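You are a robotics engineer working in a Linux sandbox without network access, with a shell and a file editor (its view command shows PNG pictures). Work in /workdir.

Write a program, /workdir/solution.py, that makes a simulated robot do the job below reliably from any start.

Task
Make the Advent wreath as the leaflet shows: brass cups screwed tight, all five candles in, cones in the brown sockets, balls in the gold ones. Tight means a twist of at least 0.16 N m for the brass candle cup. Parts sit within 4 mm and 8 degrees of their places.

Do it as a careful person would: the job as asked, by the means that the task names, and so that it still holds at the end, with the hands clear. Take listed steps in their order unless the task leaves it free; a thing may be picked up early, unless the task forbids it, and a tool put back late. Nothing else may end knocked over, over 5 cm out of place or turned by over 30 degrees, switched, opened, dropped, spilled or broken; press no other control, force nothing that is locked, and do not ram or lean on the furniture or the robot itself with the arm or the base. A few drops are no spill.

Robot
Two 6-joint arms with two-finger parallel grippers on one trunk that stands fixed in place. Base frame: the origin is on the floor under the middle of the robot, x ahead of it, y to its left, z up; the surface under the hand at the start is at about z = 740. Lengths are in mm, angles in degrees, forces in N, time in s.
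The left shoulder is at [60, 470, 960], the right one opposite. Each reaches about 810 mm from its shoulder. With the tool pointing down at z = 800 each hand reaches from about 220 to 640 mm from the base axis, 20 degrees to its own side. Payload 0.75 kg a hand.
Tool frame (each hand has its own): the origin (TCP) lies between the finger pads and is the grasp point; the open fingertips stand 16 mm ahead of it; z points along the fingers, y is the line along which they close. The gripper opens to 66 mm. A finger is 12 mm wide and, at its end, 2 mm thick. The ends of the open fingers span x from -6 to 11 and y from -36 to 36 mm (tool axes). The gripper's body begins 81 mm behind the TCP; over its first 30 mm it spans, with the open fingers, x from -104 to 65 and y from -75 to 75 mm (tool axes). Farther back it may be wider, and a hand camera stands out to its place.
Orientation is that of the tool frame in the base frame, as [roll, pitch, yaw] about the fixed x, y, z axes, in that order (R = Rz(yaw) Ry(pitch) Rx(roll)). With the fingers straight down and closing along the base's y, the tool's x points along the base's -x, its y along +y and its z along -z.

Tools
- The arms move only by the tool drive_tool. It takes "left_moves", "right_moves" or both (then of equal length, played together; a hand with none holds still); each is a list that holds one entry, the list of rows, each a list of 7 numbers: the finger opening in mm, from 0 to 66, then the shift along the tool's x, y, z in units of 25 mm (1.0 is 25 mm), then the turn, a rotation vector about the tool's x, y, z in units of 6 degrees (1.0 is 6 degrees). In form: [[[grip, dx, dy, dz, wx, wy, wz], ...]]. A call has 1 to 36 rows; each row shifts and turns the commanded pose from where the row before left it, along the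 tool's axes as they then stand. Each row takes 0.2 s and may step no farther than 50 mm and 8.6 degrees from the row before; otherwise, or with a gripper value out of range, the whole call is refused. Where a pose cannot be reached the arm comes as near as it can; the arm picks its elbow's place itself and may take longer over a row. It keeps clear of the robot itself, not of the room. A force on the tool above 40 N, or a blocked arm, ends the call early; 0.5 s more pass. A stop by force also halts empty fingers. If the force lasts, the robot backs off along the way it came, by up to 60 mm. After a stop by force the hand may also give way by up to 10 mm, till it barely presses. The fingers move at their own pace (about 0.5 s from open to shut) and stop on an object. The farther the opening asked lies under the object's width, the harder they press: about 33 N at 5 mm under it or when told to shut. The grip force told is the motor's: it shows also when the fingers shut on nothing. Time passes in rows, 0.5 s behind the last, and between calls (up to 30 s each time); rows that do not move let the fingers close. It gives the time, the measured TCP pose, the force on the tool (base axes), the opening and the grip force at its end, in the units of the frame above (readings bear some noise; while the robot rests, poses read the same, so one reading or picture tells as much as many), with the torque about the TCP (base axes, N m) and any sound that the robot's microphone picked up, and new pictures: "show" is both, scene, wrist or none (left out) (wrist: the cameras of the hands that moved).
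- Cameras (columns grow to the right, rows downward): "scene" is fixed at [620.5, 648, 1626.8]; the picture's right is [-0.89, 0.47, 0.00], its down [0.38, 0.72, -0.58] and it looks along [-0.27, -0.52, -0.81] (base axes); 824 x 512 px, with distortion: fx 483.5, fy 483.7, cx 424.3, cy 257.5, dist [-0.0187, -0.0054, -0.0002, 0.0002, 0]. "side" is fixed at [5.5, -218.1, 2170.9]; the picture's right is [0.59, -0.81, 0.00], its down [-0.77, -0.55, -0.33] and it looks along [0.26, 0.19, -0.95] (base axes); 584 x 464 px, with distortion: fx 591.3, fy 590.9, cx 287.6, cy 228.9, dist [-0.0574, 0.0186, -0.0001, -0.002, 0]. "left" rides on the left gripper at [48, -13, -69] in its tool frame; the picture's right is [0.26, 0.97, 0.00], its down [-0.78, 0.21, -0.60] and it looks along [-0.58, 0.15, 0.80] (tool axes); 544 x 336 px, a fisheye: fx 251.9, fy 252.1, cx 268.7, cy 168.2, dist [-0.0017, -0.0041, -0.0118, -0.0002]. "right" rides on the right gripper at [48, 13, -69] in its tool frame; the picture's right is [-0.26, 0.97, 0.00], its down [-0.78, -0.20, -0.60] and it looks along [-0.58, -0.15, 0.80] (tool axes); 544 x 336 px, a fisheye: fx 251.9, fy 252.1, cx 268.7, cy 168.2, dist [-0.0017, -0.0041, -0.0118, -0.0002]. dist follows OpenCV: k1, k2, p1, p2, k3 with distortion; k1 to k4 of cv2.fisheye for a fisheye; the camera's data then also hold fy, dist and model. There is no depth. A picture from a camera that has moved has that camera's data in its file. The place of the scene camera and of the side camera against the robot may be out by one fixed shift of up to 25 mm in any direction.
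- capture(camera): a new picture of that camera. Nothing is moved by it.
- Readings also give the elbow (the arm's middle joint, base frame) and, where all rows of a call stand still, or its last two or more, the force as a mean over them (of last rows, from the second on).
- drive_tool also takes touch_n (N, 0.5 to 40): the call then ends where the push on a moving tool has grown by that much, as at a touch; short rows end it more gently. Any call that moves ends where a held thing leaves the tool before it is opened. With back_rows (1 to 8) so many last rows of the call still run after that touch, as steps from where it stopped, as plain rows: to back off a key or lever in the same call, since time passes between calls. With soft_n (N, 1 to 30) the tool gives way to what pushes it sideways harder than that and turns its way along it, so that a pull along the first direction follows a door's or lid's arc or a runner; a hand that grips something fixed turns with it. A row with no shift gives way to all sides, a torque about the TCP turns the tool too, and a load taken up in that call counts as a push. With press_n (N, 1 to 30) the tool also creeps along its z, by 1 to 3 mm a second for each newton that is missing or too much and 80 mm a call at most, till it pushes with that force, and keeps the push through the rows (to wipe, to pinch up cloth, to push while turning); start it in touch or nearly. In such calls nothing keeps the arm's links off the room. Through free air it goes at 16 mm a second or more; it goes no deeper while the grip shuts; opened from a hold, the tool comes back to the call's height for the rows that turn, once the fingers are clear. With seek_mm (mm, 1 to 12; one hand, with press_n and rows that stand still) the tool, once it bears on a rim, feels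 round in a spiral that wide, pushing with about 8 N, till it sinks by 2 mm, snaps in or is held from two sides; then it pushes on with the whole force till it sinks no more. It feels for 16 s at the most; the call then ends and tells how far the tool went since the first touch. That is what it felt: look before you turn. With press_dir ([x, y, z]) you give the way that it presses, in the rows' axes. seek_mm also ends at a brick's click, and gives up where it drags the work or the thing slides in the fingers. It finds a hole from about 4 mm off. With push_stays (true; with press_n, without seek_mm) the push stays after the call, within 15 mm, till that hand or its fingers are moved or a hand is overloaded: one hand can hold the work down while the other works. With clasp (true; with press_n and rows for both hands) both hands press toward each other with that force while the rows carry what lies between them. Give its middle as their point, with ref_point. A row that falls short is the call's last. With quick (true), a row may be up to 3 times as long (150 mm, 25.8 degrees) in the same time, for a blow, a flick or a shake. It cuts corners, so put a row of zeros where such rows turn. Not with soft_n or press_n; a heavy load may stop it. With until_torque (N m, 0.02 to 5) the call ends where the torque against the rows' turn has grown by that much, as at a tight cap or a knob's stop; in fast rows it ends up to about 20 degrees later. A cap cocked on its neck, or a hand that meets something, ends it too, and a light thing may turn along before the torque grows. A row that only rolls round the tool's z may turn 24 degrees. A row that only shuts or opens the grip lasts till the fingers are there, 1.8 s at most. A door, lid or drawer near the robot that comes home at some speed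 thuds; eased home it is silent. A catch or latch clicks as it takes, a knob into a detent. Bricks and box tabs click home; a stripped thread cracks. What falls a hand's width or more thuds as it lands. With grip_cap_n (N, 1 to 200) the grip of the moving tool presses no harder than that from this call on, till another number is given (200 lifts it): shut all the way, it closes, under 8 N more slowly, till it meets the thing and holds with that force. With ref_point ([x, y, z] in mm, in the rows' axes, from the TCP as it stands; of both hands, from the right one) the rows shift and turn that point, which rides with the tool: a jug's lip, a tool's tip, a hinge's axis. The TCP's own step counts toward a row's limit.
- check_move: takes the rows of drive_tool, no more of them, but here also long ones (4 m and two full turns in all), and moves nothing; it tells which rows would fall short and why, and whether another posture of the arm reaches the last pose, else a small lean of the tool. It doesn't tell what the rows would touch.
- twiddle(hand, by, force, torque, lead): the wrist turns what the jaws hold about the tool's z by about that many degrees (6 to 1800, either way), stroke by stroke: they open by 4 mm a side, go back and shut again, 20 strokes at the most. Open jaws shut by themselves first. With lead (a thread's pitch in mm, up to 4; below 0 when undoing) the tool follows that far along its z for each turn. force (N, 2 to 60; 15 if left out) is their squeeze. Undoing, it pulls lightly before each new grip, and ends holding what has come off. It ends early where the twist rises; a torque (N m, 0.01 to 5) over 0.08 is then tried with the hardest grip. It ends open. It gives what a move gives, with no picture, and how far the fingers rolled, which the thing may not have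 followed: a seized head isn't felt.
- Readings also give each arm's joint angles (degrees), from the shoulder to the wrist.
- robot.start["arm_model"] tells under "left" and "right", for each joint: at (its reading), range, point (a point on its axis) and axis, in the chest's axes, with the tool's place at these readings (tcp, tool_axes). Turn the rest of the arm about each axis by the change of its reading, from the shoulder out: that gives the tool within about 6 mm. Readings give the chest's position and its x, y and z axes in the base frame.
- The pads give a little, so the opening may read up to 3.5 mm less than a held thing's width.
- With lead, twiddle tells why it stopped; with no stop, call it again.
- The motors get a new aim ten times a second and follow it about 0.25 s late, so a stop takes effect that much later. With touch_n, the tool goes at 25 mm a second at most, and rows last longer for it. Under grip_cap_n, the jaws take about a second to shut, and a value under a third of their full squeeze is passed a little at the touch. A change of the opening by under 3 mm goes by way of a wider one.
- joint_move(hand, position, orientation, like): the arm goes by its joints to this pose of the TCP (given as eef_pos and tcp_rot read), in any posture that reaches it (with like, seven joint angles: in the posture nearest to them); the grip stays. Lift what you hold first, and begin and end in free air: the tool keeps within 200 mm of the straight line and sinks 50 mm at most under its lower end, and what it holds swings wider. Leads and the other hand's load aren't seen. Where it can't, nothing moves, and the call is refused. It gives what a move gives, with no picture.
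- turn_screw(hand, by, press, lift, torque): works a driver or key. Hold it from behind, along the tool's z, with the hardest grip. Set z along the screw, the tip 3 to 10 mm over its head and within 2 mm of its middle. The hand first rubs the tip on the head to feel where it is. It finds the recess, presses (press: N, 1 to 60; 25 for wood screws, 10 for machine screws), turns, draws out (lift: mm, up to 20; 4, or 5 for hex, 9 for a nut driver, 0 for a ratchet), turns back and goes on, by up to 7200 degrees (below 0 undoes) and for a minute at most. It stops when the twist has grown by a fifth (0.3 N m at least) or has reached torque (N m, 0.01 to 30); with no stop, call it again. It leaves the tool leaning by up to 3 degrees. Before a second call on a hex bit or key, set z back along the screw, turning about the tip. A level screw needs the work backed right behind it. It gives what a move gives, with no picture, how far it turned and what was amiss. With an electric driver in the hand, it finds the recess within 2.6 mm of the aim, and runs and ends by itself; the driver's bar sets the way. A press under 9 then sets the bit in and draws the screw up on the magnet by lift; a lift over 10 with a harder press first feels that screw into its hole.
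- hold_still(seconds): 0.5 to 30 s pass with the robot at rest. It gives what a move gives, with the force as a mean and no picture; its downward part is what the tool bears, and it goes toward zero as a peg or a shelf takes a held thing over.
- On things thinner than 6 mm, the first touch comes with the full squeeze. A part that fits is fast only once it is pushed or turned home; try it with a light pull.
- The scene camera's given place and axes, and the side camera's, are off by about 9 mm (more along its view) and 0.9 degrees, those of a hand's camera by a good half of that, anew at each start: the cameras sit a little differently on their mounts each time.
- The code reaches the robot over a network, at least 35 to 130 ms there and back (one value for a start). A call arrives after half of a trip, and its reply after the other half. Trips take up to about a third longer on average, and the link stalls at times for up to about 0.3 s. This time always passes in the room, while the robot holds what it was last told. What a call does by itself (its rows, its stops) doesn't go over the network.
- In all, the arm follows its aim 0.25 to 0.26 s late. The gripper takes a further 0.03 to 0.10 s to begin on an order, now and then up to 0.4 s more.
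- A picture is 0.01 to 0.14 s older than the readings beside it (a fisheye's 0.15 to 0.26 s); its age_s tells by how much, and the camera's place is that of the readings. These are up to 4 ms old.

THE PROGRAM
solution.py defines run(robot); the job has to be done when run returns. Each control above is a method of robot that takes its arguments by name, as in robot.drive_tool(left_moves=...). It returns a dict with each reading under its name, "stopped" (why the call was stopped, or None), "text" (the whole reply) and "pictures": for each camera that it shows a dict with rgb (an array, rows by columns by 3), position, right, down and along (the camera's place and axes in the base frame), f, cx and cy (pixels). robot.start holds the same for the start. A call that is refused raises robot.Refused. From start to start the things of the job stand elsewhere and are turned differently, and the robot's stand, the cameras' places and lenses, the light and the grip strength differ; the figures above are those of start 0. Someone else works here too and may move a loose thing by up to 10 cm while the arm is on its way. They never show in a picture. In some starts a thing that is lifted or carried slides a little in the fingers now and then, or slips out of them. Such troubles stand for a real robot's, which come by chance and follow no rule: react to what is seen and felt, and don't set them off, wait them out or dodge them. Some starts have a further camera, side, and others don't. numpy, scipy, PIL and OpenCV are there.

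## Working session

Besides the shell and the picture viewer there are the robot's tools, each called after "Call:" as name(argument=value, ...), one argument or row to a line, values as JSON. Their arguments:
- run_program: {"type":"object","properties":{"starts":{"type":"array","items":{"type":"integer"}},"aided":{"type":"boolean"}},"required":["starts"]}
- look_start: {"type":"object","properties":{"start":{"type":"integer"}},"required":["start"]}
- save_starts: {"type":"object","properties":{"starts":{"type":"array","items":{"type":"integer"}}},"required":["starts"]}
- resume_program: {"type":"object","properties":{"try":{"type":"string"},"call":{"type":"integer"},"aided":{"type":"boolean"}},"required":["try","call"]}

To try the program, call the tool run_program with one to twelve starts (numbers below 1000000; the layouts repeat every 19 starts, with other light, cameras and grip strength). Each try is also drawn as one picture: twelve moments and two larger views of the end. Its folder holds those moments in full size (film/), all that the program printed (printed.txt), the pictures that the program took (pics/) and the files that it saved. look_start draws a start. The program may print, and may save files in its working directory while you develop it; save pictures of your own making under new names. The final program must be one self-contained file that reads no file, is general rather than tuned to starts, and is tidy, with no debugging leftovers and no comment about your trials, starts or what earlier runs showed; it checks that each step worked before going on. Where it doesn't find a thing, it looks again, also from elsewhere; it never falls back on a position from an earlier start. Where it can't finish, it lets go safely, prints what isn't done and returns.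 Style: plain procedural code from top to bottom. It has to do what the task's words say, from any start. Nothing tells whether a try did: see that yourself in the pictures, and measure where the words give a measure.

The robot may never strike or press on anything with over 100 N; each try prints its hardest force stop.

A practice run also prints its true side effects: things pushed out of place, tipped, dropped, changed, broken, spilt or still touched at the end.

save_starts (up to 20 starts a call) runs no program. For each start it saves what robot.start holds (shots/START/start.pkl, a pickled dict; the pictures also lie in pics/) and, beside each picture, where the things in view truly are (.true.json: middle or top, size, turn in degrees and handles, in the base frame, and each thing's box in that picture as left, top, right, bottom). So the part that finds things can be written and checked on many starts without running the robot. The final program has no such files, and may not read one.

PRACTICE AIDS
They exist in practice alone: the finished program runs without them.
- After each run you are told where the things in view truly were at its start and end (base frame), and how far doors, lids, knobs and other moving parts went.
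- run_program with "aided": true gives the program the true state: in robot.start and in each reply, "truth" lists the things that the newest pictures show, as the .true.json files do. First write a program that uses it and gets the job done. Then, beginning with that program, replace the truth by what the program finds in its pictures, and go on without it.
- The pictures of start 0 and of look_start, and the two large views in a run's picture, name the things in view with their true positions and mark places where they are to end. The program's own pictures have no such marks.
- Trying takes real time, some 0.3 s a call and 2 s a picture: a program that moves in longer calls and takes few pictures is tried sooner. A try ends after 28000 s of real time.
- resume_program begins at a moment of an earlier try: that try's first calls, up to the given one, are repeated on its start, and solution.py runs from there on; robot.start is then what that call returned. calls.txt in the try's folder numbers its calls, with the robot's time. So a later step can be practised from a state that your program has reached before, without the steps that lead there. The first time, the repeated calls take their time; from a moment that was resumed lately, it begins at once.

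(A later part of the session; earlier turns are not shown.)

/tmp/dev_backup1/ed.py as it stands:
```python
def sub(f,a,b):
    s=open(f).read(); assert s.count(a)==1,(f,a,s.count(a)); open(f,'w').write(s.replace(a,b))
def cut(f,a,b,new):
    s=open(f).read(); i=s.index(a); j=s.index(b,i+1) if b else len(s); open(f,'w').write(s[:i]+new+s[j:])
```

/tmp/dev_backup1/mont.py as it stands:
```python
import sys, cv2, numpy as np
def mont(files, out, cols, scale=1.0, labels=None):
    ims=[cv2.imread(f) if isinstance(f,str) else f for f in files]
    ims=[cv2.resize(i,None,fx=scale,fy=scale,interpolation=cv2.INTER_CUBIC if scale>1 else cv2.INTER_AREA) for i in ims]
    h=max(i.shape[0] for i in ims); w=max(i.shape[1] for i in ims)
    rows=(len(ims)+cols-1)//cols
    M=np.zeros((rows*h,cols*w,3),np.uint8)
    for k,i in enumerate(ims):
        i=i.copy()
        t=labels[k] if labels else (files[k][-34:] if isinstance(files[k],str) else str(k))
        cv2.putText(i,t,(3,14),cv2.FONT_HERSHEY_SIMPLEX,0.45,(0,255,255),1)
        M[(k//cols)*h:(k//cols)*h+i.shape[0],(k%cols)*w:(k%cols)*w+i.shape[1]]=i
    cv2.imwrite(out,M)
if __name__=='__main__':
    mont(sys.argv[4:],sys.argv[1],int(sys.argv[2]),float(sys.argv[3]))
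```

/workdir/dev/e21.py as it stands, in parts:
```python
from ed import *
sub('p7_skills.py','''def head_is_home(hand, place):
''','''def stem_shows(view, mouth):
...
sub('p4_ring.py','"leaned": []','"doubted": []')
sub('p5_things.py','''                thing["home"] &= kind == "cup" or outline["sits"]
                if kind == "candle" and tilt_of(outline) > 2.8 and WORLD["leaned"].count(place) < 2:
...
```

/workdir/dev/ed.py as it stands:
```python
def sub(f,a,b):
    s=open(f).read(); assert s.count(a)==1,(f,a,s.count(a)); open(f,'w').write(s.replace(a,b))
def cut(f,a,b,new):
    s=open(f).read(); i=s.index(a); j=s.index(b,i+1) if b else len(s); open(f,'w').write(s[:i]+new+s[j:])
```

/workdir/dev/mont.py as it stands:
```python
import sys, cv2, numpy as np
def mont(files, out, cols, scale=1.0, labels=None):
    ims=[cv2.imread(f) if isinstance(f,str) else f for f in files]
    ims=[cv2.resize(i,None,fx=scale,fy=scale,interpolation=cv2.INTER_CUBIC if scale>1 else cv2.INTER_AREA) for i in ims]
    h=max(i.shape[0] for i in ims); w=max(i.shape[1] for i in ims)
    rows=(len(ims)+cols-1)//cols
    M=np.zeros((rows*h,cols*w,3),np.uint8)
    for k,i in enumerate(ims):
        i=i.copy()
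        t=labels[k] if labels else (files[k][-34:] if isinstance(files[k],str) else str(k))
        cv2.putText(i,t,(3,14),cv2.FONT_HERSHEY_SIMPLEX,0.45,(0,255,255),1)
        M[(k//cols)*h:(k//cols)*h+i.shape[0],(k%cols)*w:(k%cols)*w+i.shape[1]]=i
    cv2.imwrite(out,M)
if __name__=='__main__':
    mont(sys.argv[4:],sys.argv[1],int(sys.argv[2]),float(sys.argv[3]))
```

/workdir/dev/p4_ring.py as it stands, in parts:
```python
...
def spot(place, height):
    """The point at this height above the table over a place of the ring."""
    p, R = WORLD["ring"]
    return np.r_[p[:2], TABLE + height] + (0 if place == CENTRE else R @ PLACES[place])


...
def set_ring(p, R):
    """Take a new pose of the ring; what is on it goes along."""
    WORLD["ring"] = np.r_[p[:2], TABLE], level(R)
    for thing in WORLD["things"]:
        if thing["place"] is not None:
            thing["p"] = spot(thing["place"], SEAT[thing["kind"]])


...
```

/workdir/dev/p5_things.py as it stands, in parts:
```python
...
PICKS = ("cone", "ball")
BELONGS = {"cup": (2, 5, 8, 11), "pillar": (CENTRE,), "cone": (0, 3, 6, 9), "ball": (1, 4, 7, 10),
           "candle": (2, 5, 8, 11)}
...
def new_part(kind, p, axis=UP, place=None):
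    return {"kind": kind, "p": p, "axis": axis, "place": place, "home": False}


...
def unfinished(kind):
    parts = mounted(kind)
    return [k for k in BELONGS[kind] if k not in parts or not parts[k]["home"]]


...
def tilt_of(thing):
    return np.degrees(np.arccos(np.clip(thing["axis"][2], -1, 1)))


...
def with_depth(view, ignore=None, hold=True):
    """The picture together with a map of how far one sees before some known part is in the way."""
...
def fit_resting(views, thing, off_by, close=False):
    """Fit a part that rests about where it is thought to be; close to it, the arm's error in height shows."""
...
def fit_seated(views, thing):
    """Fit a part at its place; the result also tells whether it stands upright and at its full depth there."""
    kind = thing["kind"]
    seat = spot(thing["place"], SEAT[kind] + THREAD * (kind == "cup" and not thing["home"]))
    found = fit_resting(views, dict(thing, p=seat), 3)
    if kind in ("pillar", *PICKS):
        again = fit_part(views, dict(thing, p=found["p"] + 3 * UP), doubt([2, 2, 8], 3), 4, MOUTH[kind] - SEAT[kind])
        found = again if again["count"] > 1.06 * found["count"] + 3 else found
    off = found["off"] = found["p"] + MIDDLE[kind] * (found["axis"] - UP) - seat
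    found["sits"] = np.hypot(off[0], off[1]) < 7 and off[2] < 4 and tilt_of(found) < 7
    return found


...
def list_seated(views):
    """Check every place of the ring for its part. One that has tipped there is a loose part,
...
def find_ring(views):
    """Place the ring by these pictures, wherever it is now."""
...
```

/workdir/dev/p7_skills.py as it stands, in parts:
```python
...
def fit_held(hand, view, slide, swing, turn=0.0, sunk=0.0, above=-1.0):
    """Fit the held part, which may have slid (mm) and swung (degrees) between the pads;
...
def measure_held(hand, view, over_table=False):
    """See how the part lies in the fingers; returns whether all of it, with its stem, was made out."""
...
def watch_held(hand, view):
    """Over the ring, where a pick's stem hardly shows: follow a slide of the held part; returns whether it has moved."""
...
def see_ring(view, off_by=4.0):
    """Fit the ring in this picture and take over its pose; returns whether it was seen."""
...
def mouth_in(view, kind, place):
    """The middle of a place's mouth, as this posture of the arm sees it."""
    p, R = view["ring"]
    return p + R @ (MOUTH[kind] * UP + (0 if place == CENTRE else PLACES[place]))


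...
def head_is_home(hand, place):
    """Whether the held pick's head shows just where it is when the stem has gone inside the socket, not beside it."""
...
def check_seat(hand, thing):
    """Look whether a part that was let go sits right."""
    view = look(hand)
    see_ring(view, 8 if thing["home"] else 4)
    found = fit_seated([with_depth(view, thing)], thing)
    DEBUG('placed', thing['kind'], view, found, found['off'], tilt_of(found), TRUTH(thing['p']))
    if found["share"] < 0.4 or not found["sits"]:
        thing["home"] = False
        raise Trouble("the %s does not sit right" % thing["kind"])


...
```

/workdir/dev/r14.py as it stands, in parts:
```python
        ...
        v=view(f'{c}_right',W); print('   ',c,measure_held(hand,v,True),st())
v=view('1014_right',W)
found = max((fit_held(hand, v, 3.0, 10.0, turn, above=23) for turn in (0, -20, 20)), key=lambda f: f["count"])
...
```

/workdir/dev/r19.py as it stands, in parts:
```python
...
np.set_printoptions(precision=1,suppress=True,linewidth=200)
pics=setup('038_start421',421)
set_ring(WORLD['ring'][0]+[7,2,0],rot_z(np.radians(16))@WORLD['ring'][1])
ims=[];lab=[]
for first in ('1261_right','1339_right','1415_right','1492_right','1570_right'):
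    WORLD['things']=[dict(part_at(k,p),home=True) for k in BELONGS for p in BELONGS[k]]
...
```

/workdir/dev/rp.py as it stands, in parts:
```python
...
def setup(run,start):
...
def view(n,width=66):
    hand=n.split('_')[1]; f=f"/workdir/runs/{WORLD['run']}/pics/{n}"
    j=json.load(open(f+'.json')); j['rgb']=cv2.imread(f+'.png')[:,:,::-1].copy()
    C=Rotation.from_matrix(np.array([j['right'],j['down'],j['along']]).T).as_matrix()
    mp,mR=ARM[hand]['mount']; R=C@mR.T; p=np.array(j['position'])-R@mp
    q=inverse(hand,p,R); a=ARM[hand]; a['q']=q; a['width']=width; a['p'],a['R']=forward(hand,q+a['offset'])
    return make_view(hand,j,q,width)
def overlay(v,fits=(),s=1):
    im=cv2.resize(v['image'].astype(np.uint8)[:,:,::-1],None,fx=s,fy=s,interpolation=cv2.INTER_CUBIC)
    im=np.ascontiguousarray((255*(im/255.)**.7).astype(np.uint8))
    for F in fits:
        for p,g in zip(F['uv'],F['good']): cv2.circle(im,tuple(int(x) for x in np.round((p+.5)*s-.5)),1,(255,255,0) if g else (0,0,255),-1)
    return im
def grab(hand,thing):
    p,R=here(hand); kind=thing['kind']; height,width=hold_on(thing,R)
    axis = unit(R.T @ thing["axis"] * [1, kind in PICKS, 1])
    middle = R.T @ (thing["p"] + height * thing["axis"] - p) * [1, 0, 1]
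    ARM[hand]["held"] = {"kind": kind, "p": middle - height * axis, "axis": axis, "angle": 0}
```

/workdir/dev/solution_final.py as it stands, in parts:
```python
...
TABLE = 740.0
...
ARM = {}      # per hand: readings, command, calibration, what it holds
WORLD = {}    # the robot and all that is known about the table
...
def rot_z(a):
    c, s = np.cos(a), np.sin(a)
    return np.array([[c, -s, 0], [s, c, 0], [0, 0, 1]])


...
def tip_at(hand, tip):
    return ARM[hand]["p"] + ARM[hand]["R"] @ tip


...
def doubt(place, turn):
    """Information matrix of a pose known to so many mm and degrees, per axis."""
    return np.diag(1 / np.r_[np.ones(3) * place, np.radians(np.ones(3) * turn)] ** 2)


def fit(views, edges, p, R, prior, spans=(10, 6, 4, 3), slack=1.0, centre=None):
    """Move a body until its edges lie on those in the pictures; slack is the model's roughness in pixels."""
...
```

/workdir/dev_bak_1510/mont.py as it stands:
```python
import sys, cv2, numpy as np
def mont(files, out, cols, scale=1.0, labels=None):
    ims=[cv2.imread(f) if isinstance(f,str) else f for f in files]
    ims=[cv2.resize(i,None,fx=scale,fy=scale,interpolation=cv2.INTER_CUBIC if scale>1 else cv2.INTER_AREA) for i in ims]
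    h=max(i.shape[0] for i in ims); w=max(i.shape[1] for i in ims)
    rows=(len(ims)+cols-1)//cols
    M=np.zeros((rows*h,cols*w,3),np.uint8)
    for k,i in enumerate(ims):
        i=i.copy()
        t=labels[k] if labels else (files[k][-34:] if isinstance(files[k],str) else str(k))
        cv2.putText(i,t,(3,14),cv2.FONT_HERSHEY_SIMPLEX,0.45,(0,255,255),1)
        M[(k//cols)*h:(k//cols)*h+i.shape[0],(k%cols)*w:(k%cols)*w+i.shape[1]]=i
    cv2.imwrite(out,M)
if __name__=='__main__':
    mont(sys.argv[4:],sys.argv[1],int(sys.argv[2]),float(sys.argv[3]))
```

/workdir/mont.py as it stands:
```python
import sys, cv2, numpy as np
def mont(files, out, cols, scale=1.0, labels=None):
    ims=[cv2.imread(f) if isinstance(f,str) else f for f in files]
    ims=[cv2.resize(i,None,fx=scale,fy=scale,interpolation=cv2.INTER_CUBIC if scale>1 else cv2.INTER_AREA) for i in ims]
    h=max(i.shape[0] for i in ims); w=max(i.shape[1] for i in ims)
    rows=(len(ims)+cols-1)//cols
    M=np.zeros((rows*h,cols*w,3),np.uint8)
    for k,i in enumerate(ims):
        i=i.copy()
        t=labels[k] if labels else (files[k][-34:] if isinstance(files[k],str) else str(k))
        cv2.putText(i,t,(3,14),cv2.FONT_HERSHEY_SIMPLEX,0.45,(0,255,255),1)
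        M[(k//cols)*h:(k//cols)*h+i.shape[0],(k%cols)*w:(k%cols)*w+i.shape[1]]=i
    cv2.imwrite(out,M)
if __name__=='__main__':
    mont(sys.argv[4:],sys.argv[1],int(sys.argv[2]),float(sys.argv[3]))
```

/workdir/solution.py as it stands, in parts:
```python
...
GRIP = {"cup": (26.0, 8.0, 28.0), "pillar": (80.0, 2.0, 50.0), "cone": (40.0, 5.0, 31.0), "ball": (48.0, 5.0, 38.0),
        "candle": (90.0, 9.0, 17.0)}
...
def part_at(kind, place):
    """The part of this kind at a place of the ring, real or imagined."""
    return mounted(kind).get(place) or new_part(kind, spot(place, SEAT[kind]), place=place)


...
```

```bash
cd /workdir/dev; cat > r23.py <<'E'
from rp import *
np.set_printoptions(precision=1,suppress=True,linewidth=200)
ims=[];lab=[]
def ringat(v):
    R0=WORLD['ring']
    f=max((fit([with_depth(v)],ring_edges,R0[0]+[dx,dy,0],rot_z(np.radians(a))@R0[1],doubt([10,10,2],[1,1,4]),(24,12,8,5,3)) for a in range(0,90,10) for dx in (-8,8) for dy in (-8,8)),key=lambda f:f['count']); set_ring(f['p'],f['R'])
hand='right'
def st(): 
    h=ARM[hand]['held']; return f"held p {h['p']} swing {np.degrees(np.arctan2(-h['axis'][0],-h['axis'][2])):.1f} lean {np.degrees(np.arcsin(h['axis'][1])):.1f}"
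pics=setup('038_start423',423); WORLD['things']=[]
for a,b,c,d,e in ((281,285,288,293,298),(430,435,438,442,452)):
    ARM[hand]['held']=None
    v=view(f'{a}_right',50); p,R=v['tool']; t=new_part('cup',np.r_[(p+11*R[:,2])[:2],TABLE]); f=fit_resting([v],t,4,close=True); t.update(p=f['p'],axis=f['axis']); grab(hand,t); ARM[hand]['held']['p']-=[0,0,3]
    ims.append(overlay(v,[f],2)[50:600,250:850]); lab.append(str(a)); print(st())
    v=view(f'{b}_right',25); measure_held(hand,v); print(b,st()); F=fit_held(hand,v,.1,.15); print(F['share'],F['count']); ims.append(overlay(v,[F],2)[50:600,250:850]); lab.append(str(b))
    v=view(f'{c}_right',25); ringat(v); print(watch_held(hand,v),see_ring(v))
    place=min(BELONGS['cup'],key=lambda k:np.linalg.norm((spot(k,0)-v['tool'][0])[:2])); print(mouth_in(v,'cup',place))
    for n in (d,e):
        v=view(f'{n}_right',25); print(n,watch_held(hand,v),see_ring(v,1),st(),mouth_in(v,'cup',place),tip_at(hand,ARM[hand]['held']['p']))
        F=fit([with_depth(v)],ring_edges,*WORLD['ring'],doubt(1,.3),(3,)); ims.append(overlay(v,[F,fit_held(hand,v,.1,.15)],2)[50:600,250:850]); lab.append(str(n))
mont(ims,'/workdir/v/m1.png',4,.66,lab)
E
python3 r23.py
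```

```text
misfit 0.39490390926054164
held p [-0.6 -0.  31.8] swing -0.6 lean 0.0
285 held p [-1.5 -0.1 34.2] swing -3.7 lean 0.4
0.9565217391304348 88
True True
[ 485.8 -188.7  770.9]
293 False True held p [ 0.1  0.  36.8] swing -3.7 lean 0.4 [ 485.1 -189.3  771. ] [ 484.3 -189.6  780.8]
298 False True held p [ 0.1  0.  36.8] swing -3.7 lean 0.4 [ 485.2 -189.3  771.2] [ 484.4 -190.   772.5]
held p [-1.3 -0.  32.9] swing -0.9 lean 0.0
435 held p [-0.5 -0.3 32.5] swing -0.2 lean 0.0
0.9354838709677419 87
False True
[ 484.4 -189.4  771.1]
442 False True held p [-0.5 -0.3 32.5] swing -0.2 lean 0.0 [ 484.6 -189.5  771.1] [ 483.3 -189.9  778.7]
452 False True held p [-0.5 -0.3 32.5] swing -0.2 lean 0.0 [ 484.3 -189.9  770.9] [ 483.8 -190.3  765.4]
```

View /workdir/v/m1.png

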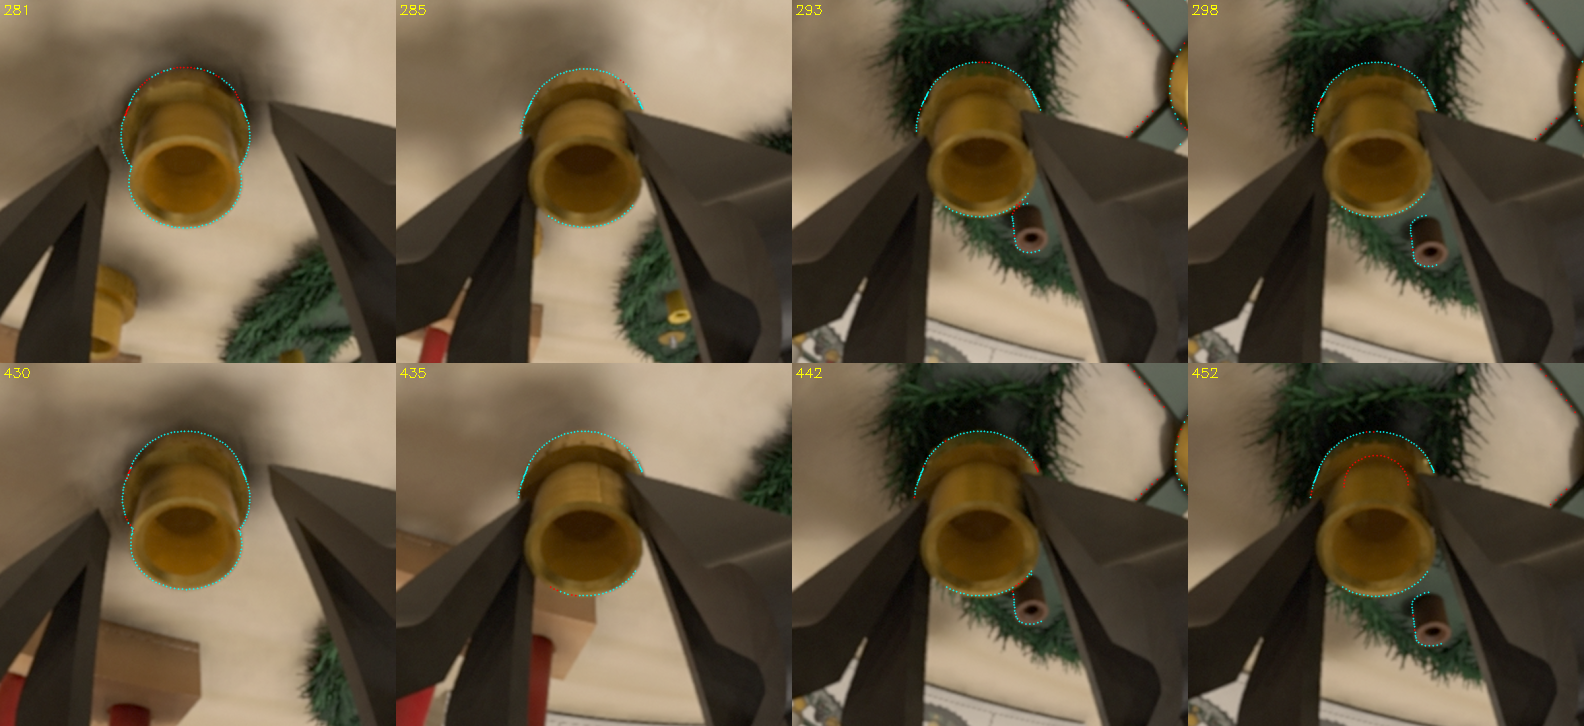

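```bash
cd /workdir/dev; cat > e22.py <<'E'
from ed import *
sub('p5_things.py','''    found["sits"] = np.hypot(off[0], off[1]) < 7 and off[2] < 4 and tilt_of(found) < 7
''','''    screwed_down = kind == "cup" and thing["home"]
    found["sits"] = np.hypot(off[0], off[1]) < 7 and off[2] < (6 if screwed_down else 4) and tilt_of(found) < 7
''')
sub('p7_skills.py','''    if found["share"] < 0.4 or not found["sits"]:''','''    if found["share"] < (0.3 if thing["kind"] == "candle" else 0.4) or not found["sits"]:''')
E
python3 e22.py; python3 final.py; diff ../solution_038.py ../solution.py
cat > r24.py <<'E'
from rp import *
pics=setup('038_start421',421)
set_ring(WORLD['ring'][0]+[7,2,0],rot_z(np.radians(16))@WORLD['ring'][1])
for first in ('1261_right','1339_right','1492_right'):
    WORLD['things']=[dict(part_at(k,p),home=True) for k in BELONGS for p in BELONGS[k]]
    i=pics.index(first); V=[view(n) for n in pics[i:i+14]]
    find_ring(V[:3]+V[7:10]); list_seated(V); print(first,{k:unfinished(k) for k in BELONGS},WORLD['doubted'])
import io,contextlib
with contextlib.redirect_stdout(io.StringIO()): exec(open('r14.py').read())
S.look=lambda h: view('1014_right',26)
print('home?',head_is_home('right',0))
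# tip points in view at each grip angle
for kind in PICKS:
    o=[]
    for a in (0,10,20,30,40,50,60,75,86,96,110):
        ax=-np.array([np.sin(np.radians(a)),0,np.cos(np.radians(a))]); ARM['right']['held']={'kind':kind,'axis':ax,'p':np.array([0,0,5.7])-GRIP[kind][0]*ax,'angle':a}
        v=view('909_right',GRIP[kind][2]-4); F=fit_held('right',v,.01,.01)
        import sol038 as O; N=S.part_edges; S.part_edges=O.part_edges; G=fit_held('right',v,.01,.01); S.part_edges=N
        o.append(f"{a}:{(F['label']==2).sum()}/{(G['label']==2).sum()}")
    print(kind,*o)
E
python3 r24.py
```

```text
unused globals []
2241 lines; longest 126
723c723
<                   "step": None, "surveys": 0, "failures": [], "fell short": [], "leaned": [], "refuted": []})
---
>                   "step": None, "surveys": 0, "failures": [], "fell short": [], "doubted": [], "refuted": []})
876c876
<             end = P[:, 2] < 0.1
---
>             end = (P[:, 2] < 0.1) & (M[:, 2] < 0.8 * M[:, 2].min(initial=0))
916c916,917
<     found["sits"] = np.hypot(off[0], off[1]) < 7 and off[2] < 4 and tilt_of(found) < 7
---
>     screwed_down = kind == "cup" and thing["home"]
>     found["sits"] = np.hypot(off[0], off[1]) < 7 and off[2] < (6 if screwed_down else 4) and tilt_of(found) < 7
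1072c1073
<     and a candle that leans in its cup is to be set in anew."""
---
>     and one that seems to lean or stand proud is to be set in anew, twice at the most."""
1084,1086c1085,1087
<                 thing["home"] &= kind == "cup" or outline["sits"]
<                 if kind == "candle" and tilt_of(outline) > 2.8 and WORLD["leaned"].count(place) < 2:
<                     WORLD["leaned"].append(place)
---
>                 amiss = not outline["sits"] or (kind == "candle" and tilt_of(outline) > 2.8)
>                 if amiss and thing["home"] and kind != "cup" and WORLD["doubted"].count((kind, place)) < 2:
>                     WORLD["doubted"].append((kind, place))
1838a1840,1846
> def stem_shows(view, mouth):
>     """Whether a green stem stands in front of the socket with this mouth."""
>     facing = np.arctan2(*(view["c"] - mouth)[1::-1]) + np.radians([-32, -16, 0, 16, 32])
>     wall = mouth + SOCKET[1][0] * radial(facing)[:, None] - np.outer([2, 4, 6, 8, 10], UP)
>     return colour_at([view], "green", wall).max() > 0.5
> 
> 
1845,1846c1853,1855
<     off = found["p"] + MIDDLE[kind] * (found["axis"] - UP) - mouth_in(view, kind, place) + (MOUTH[kind] - SEAT[kind]) * UP
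<     return found["share"] > 0.56 and np.hypot(off[0], off[1]) < 4
---
>     mouth = mouth_in(view, kind, place)
>     off = found["p"] + MIDDLE[kind] * (found["axis"] - UP) - mouth + (MOUTH[kind] - SEAT[kind]) * UP
>     return found["share"] > 0.56 and np.hypot(off[0], off[1]) < 4 and not stem_shows(view, mouth)
1880c1889
<     if found["share"] < 0.4 or not found["sits"]:
---
>     if found["share"] < (0.3 if thing["kind"] == "candle" else 0.4) or not found["sits"]:
misfit 0.42403206423359496
1261_right {'cup': [], 'pillar': [], 'cone': [9], 'ball': [], 'candle': []} [('cone', 9)]
1339_right {'cup': [], 'pillar': [], 'cone': [9], 'ball': [], 'candle': []} [('cone', 9), ('cone', 9)]
1492_right {'cup': [], 'pillar': [], 'cone': [], 'ball': [], 'candle': []} [('cone', 9), ('cone', 9)]
home? False
cone 0:0/0 10:8/16 20:8/16 30:8/16 40:10/16 50:10/16 60:12/16 75:14/16 86:17/17 96:14/16 110:10/16
ball 0:0/0 10:8/16 20:8/16 30:8/16 40:8/16 50:10/16 60:10/16 75:14/16 86:16/16 96:15/17 110:11/17
```

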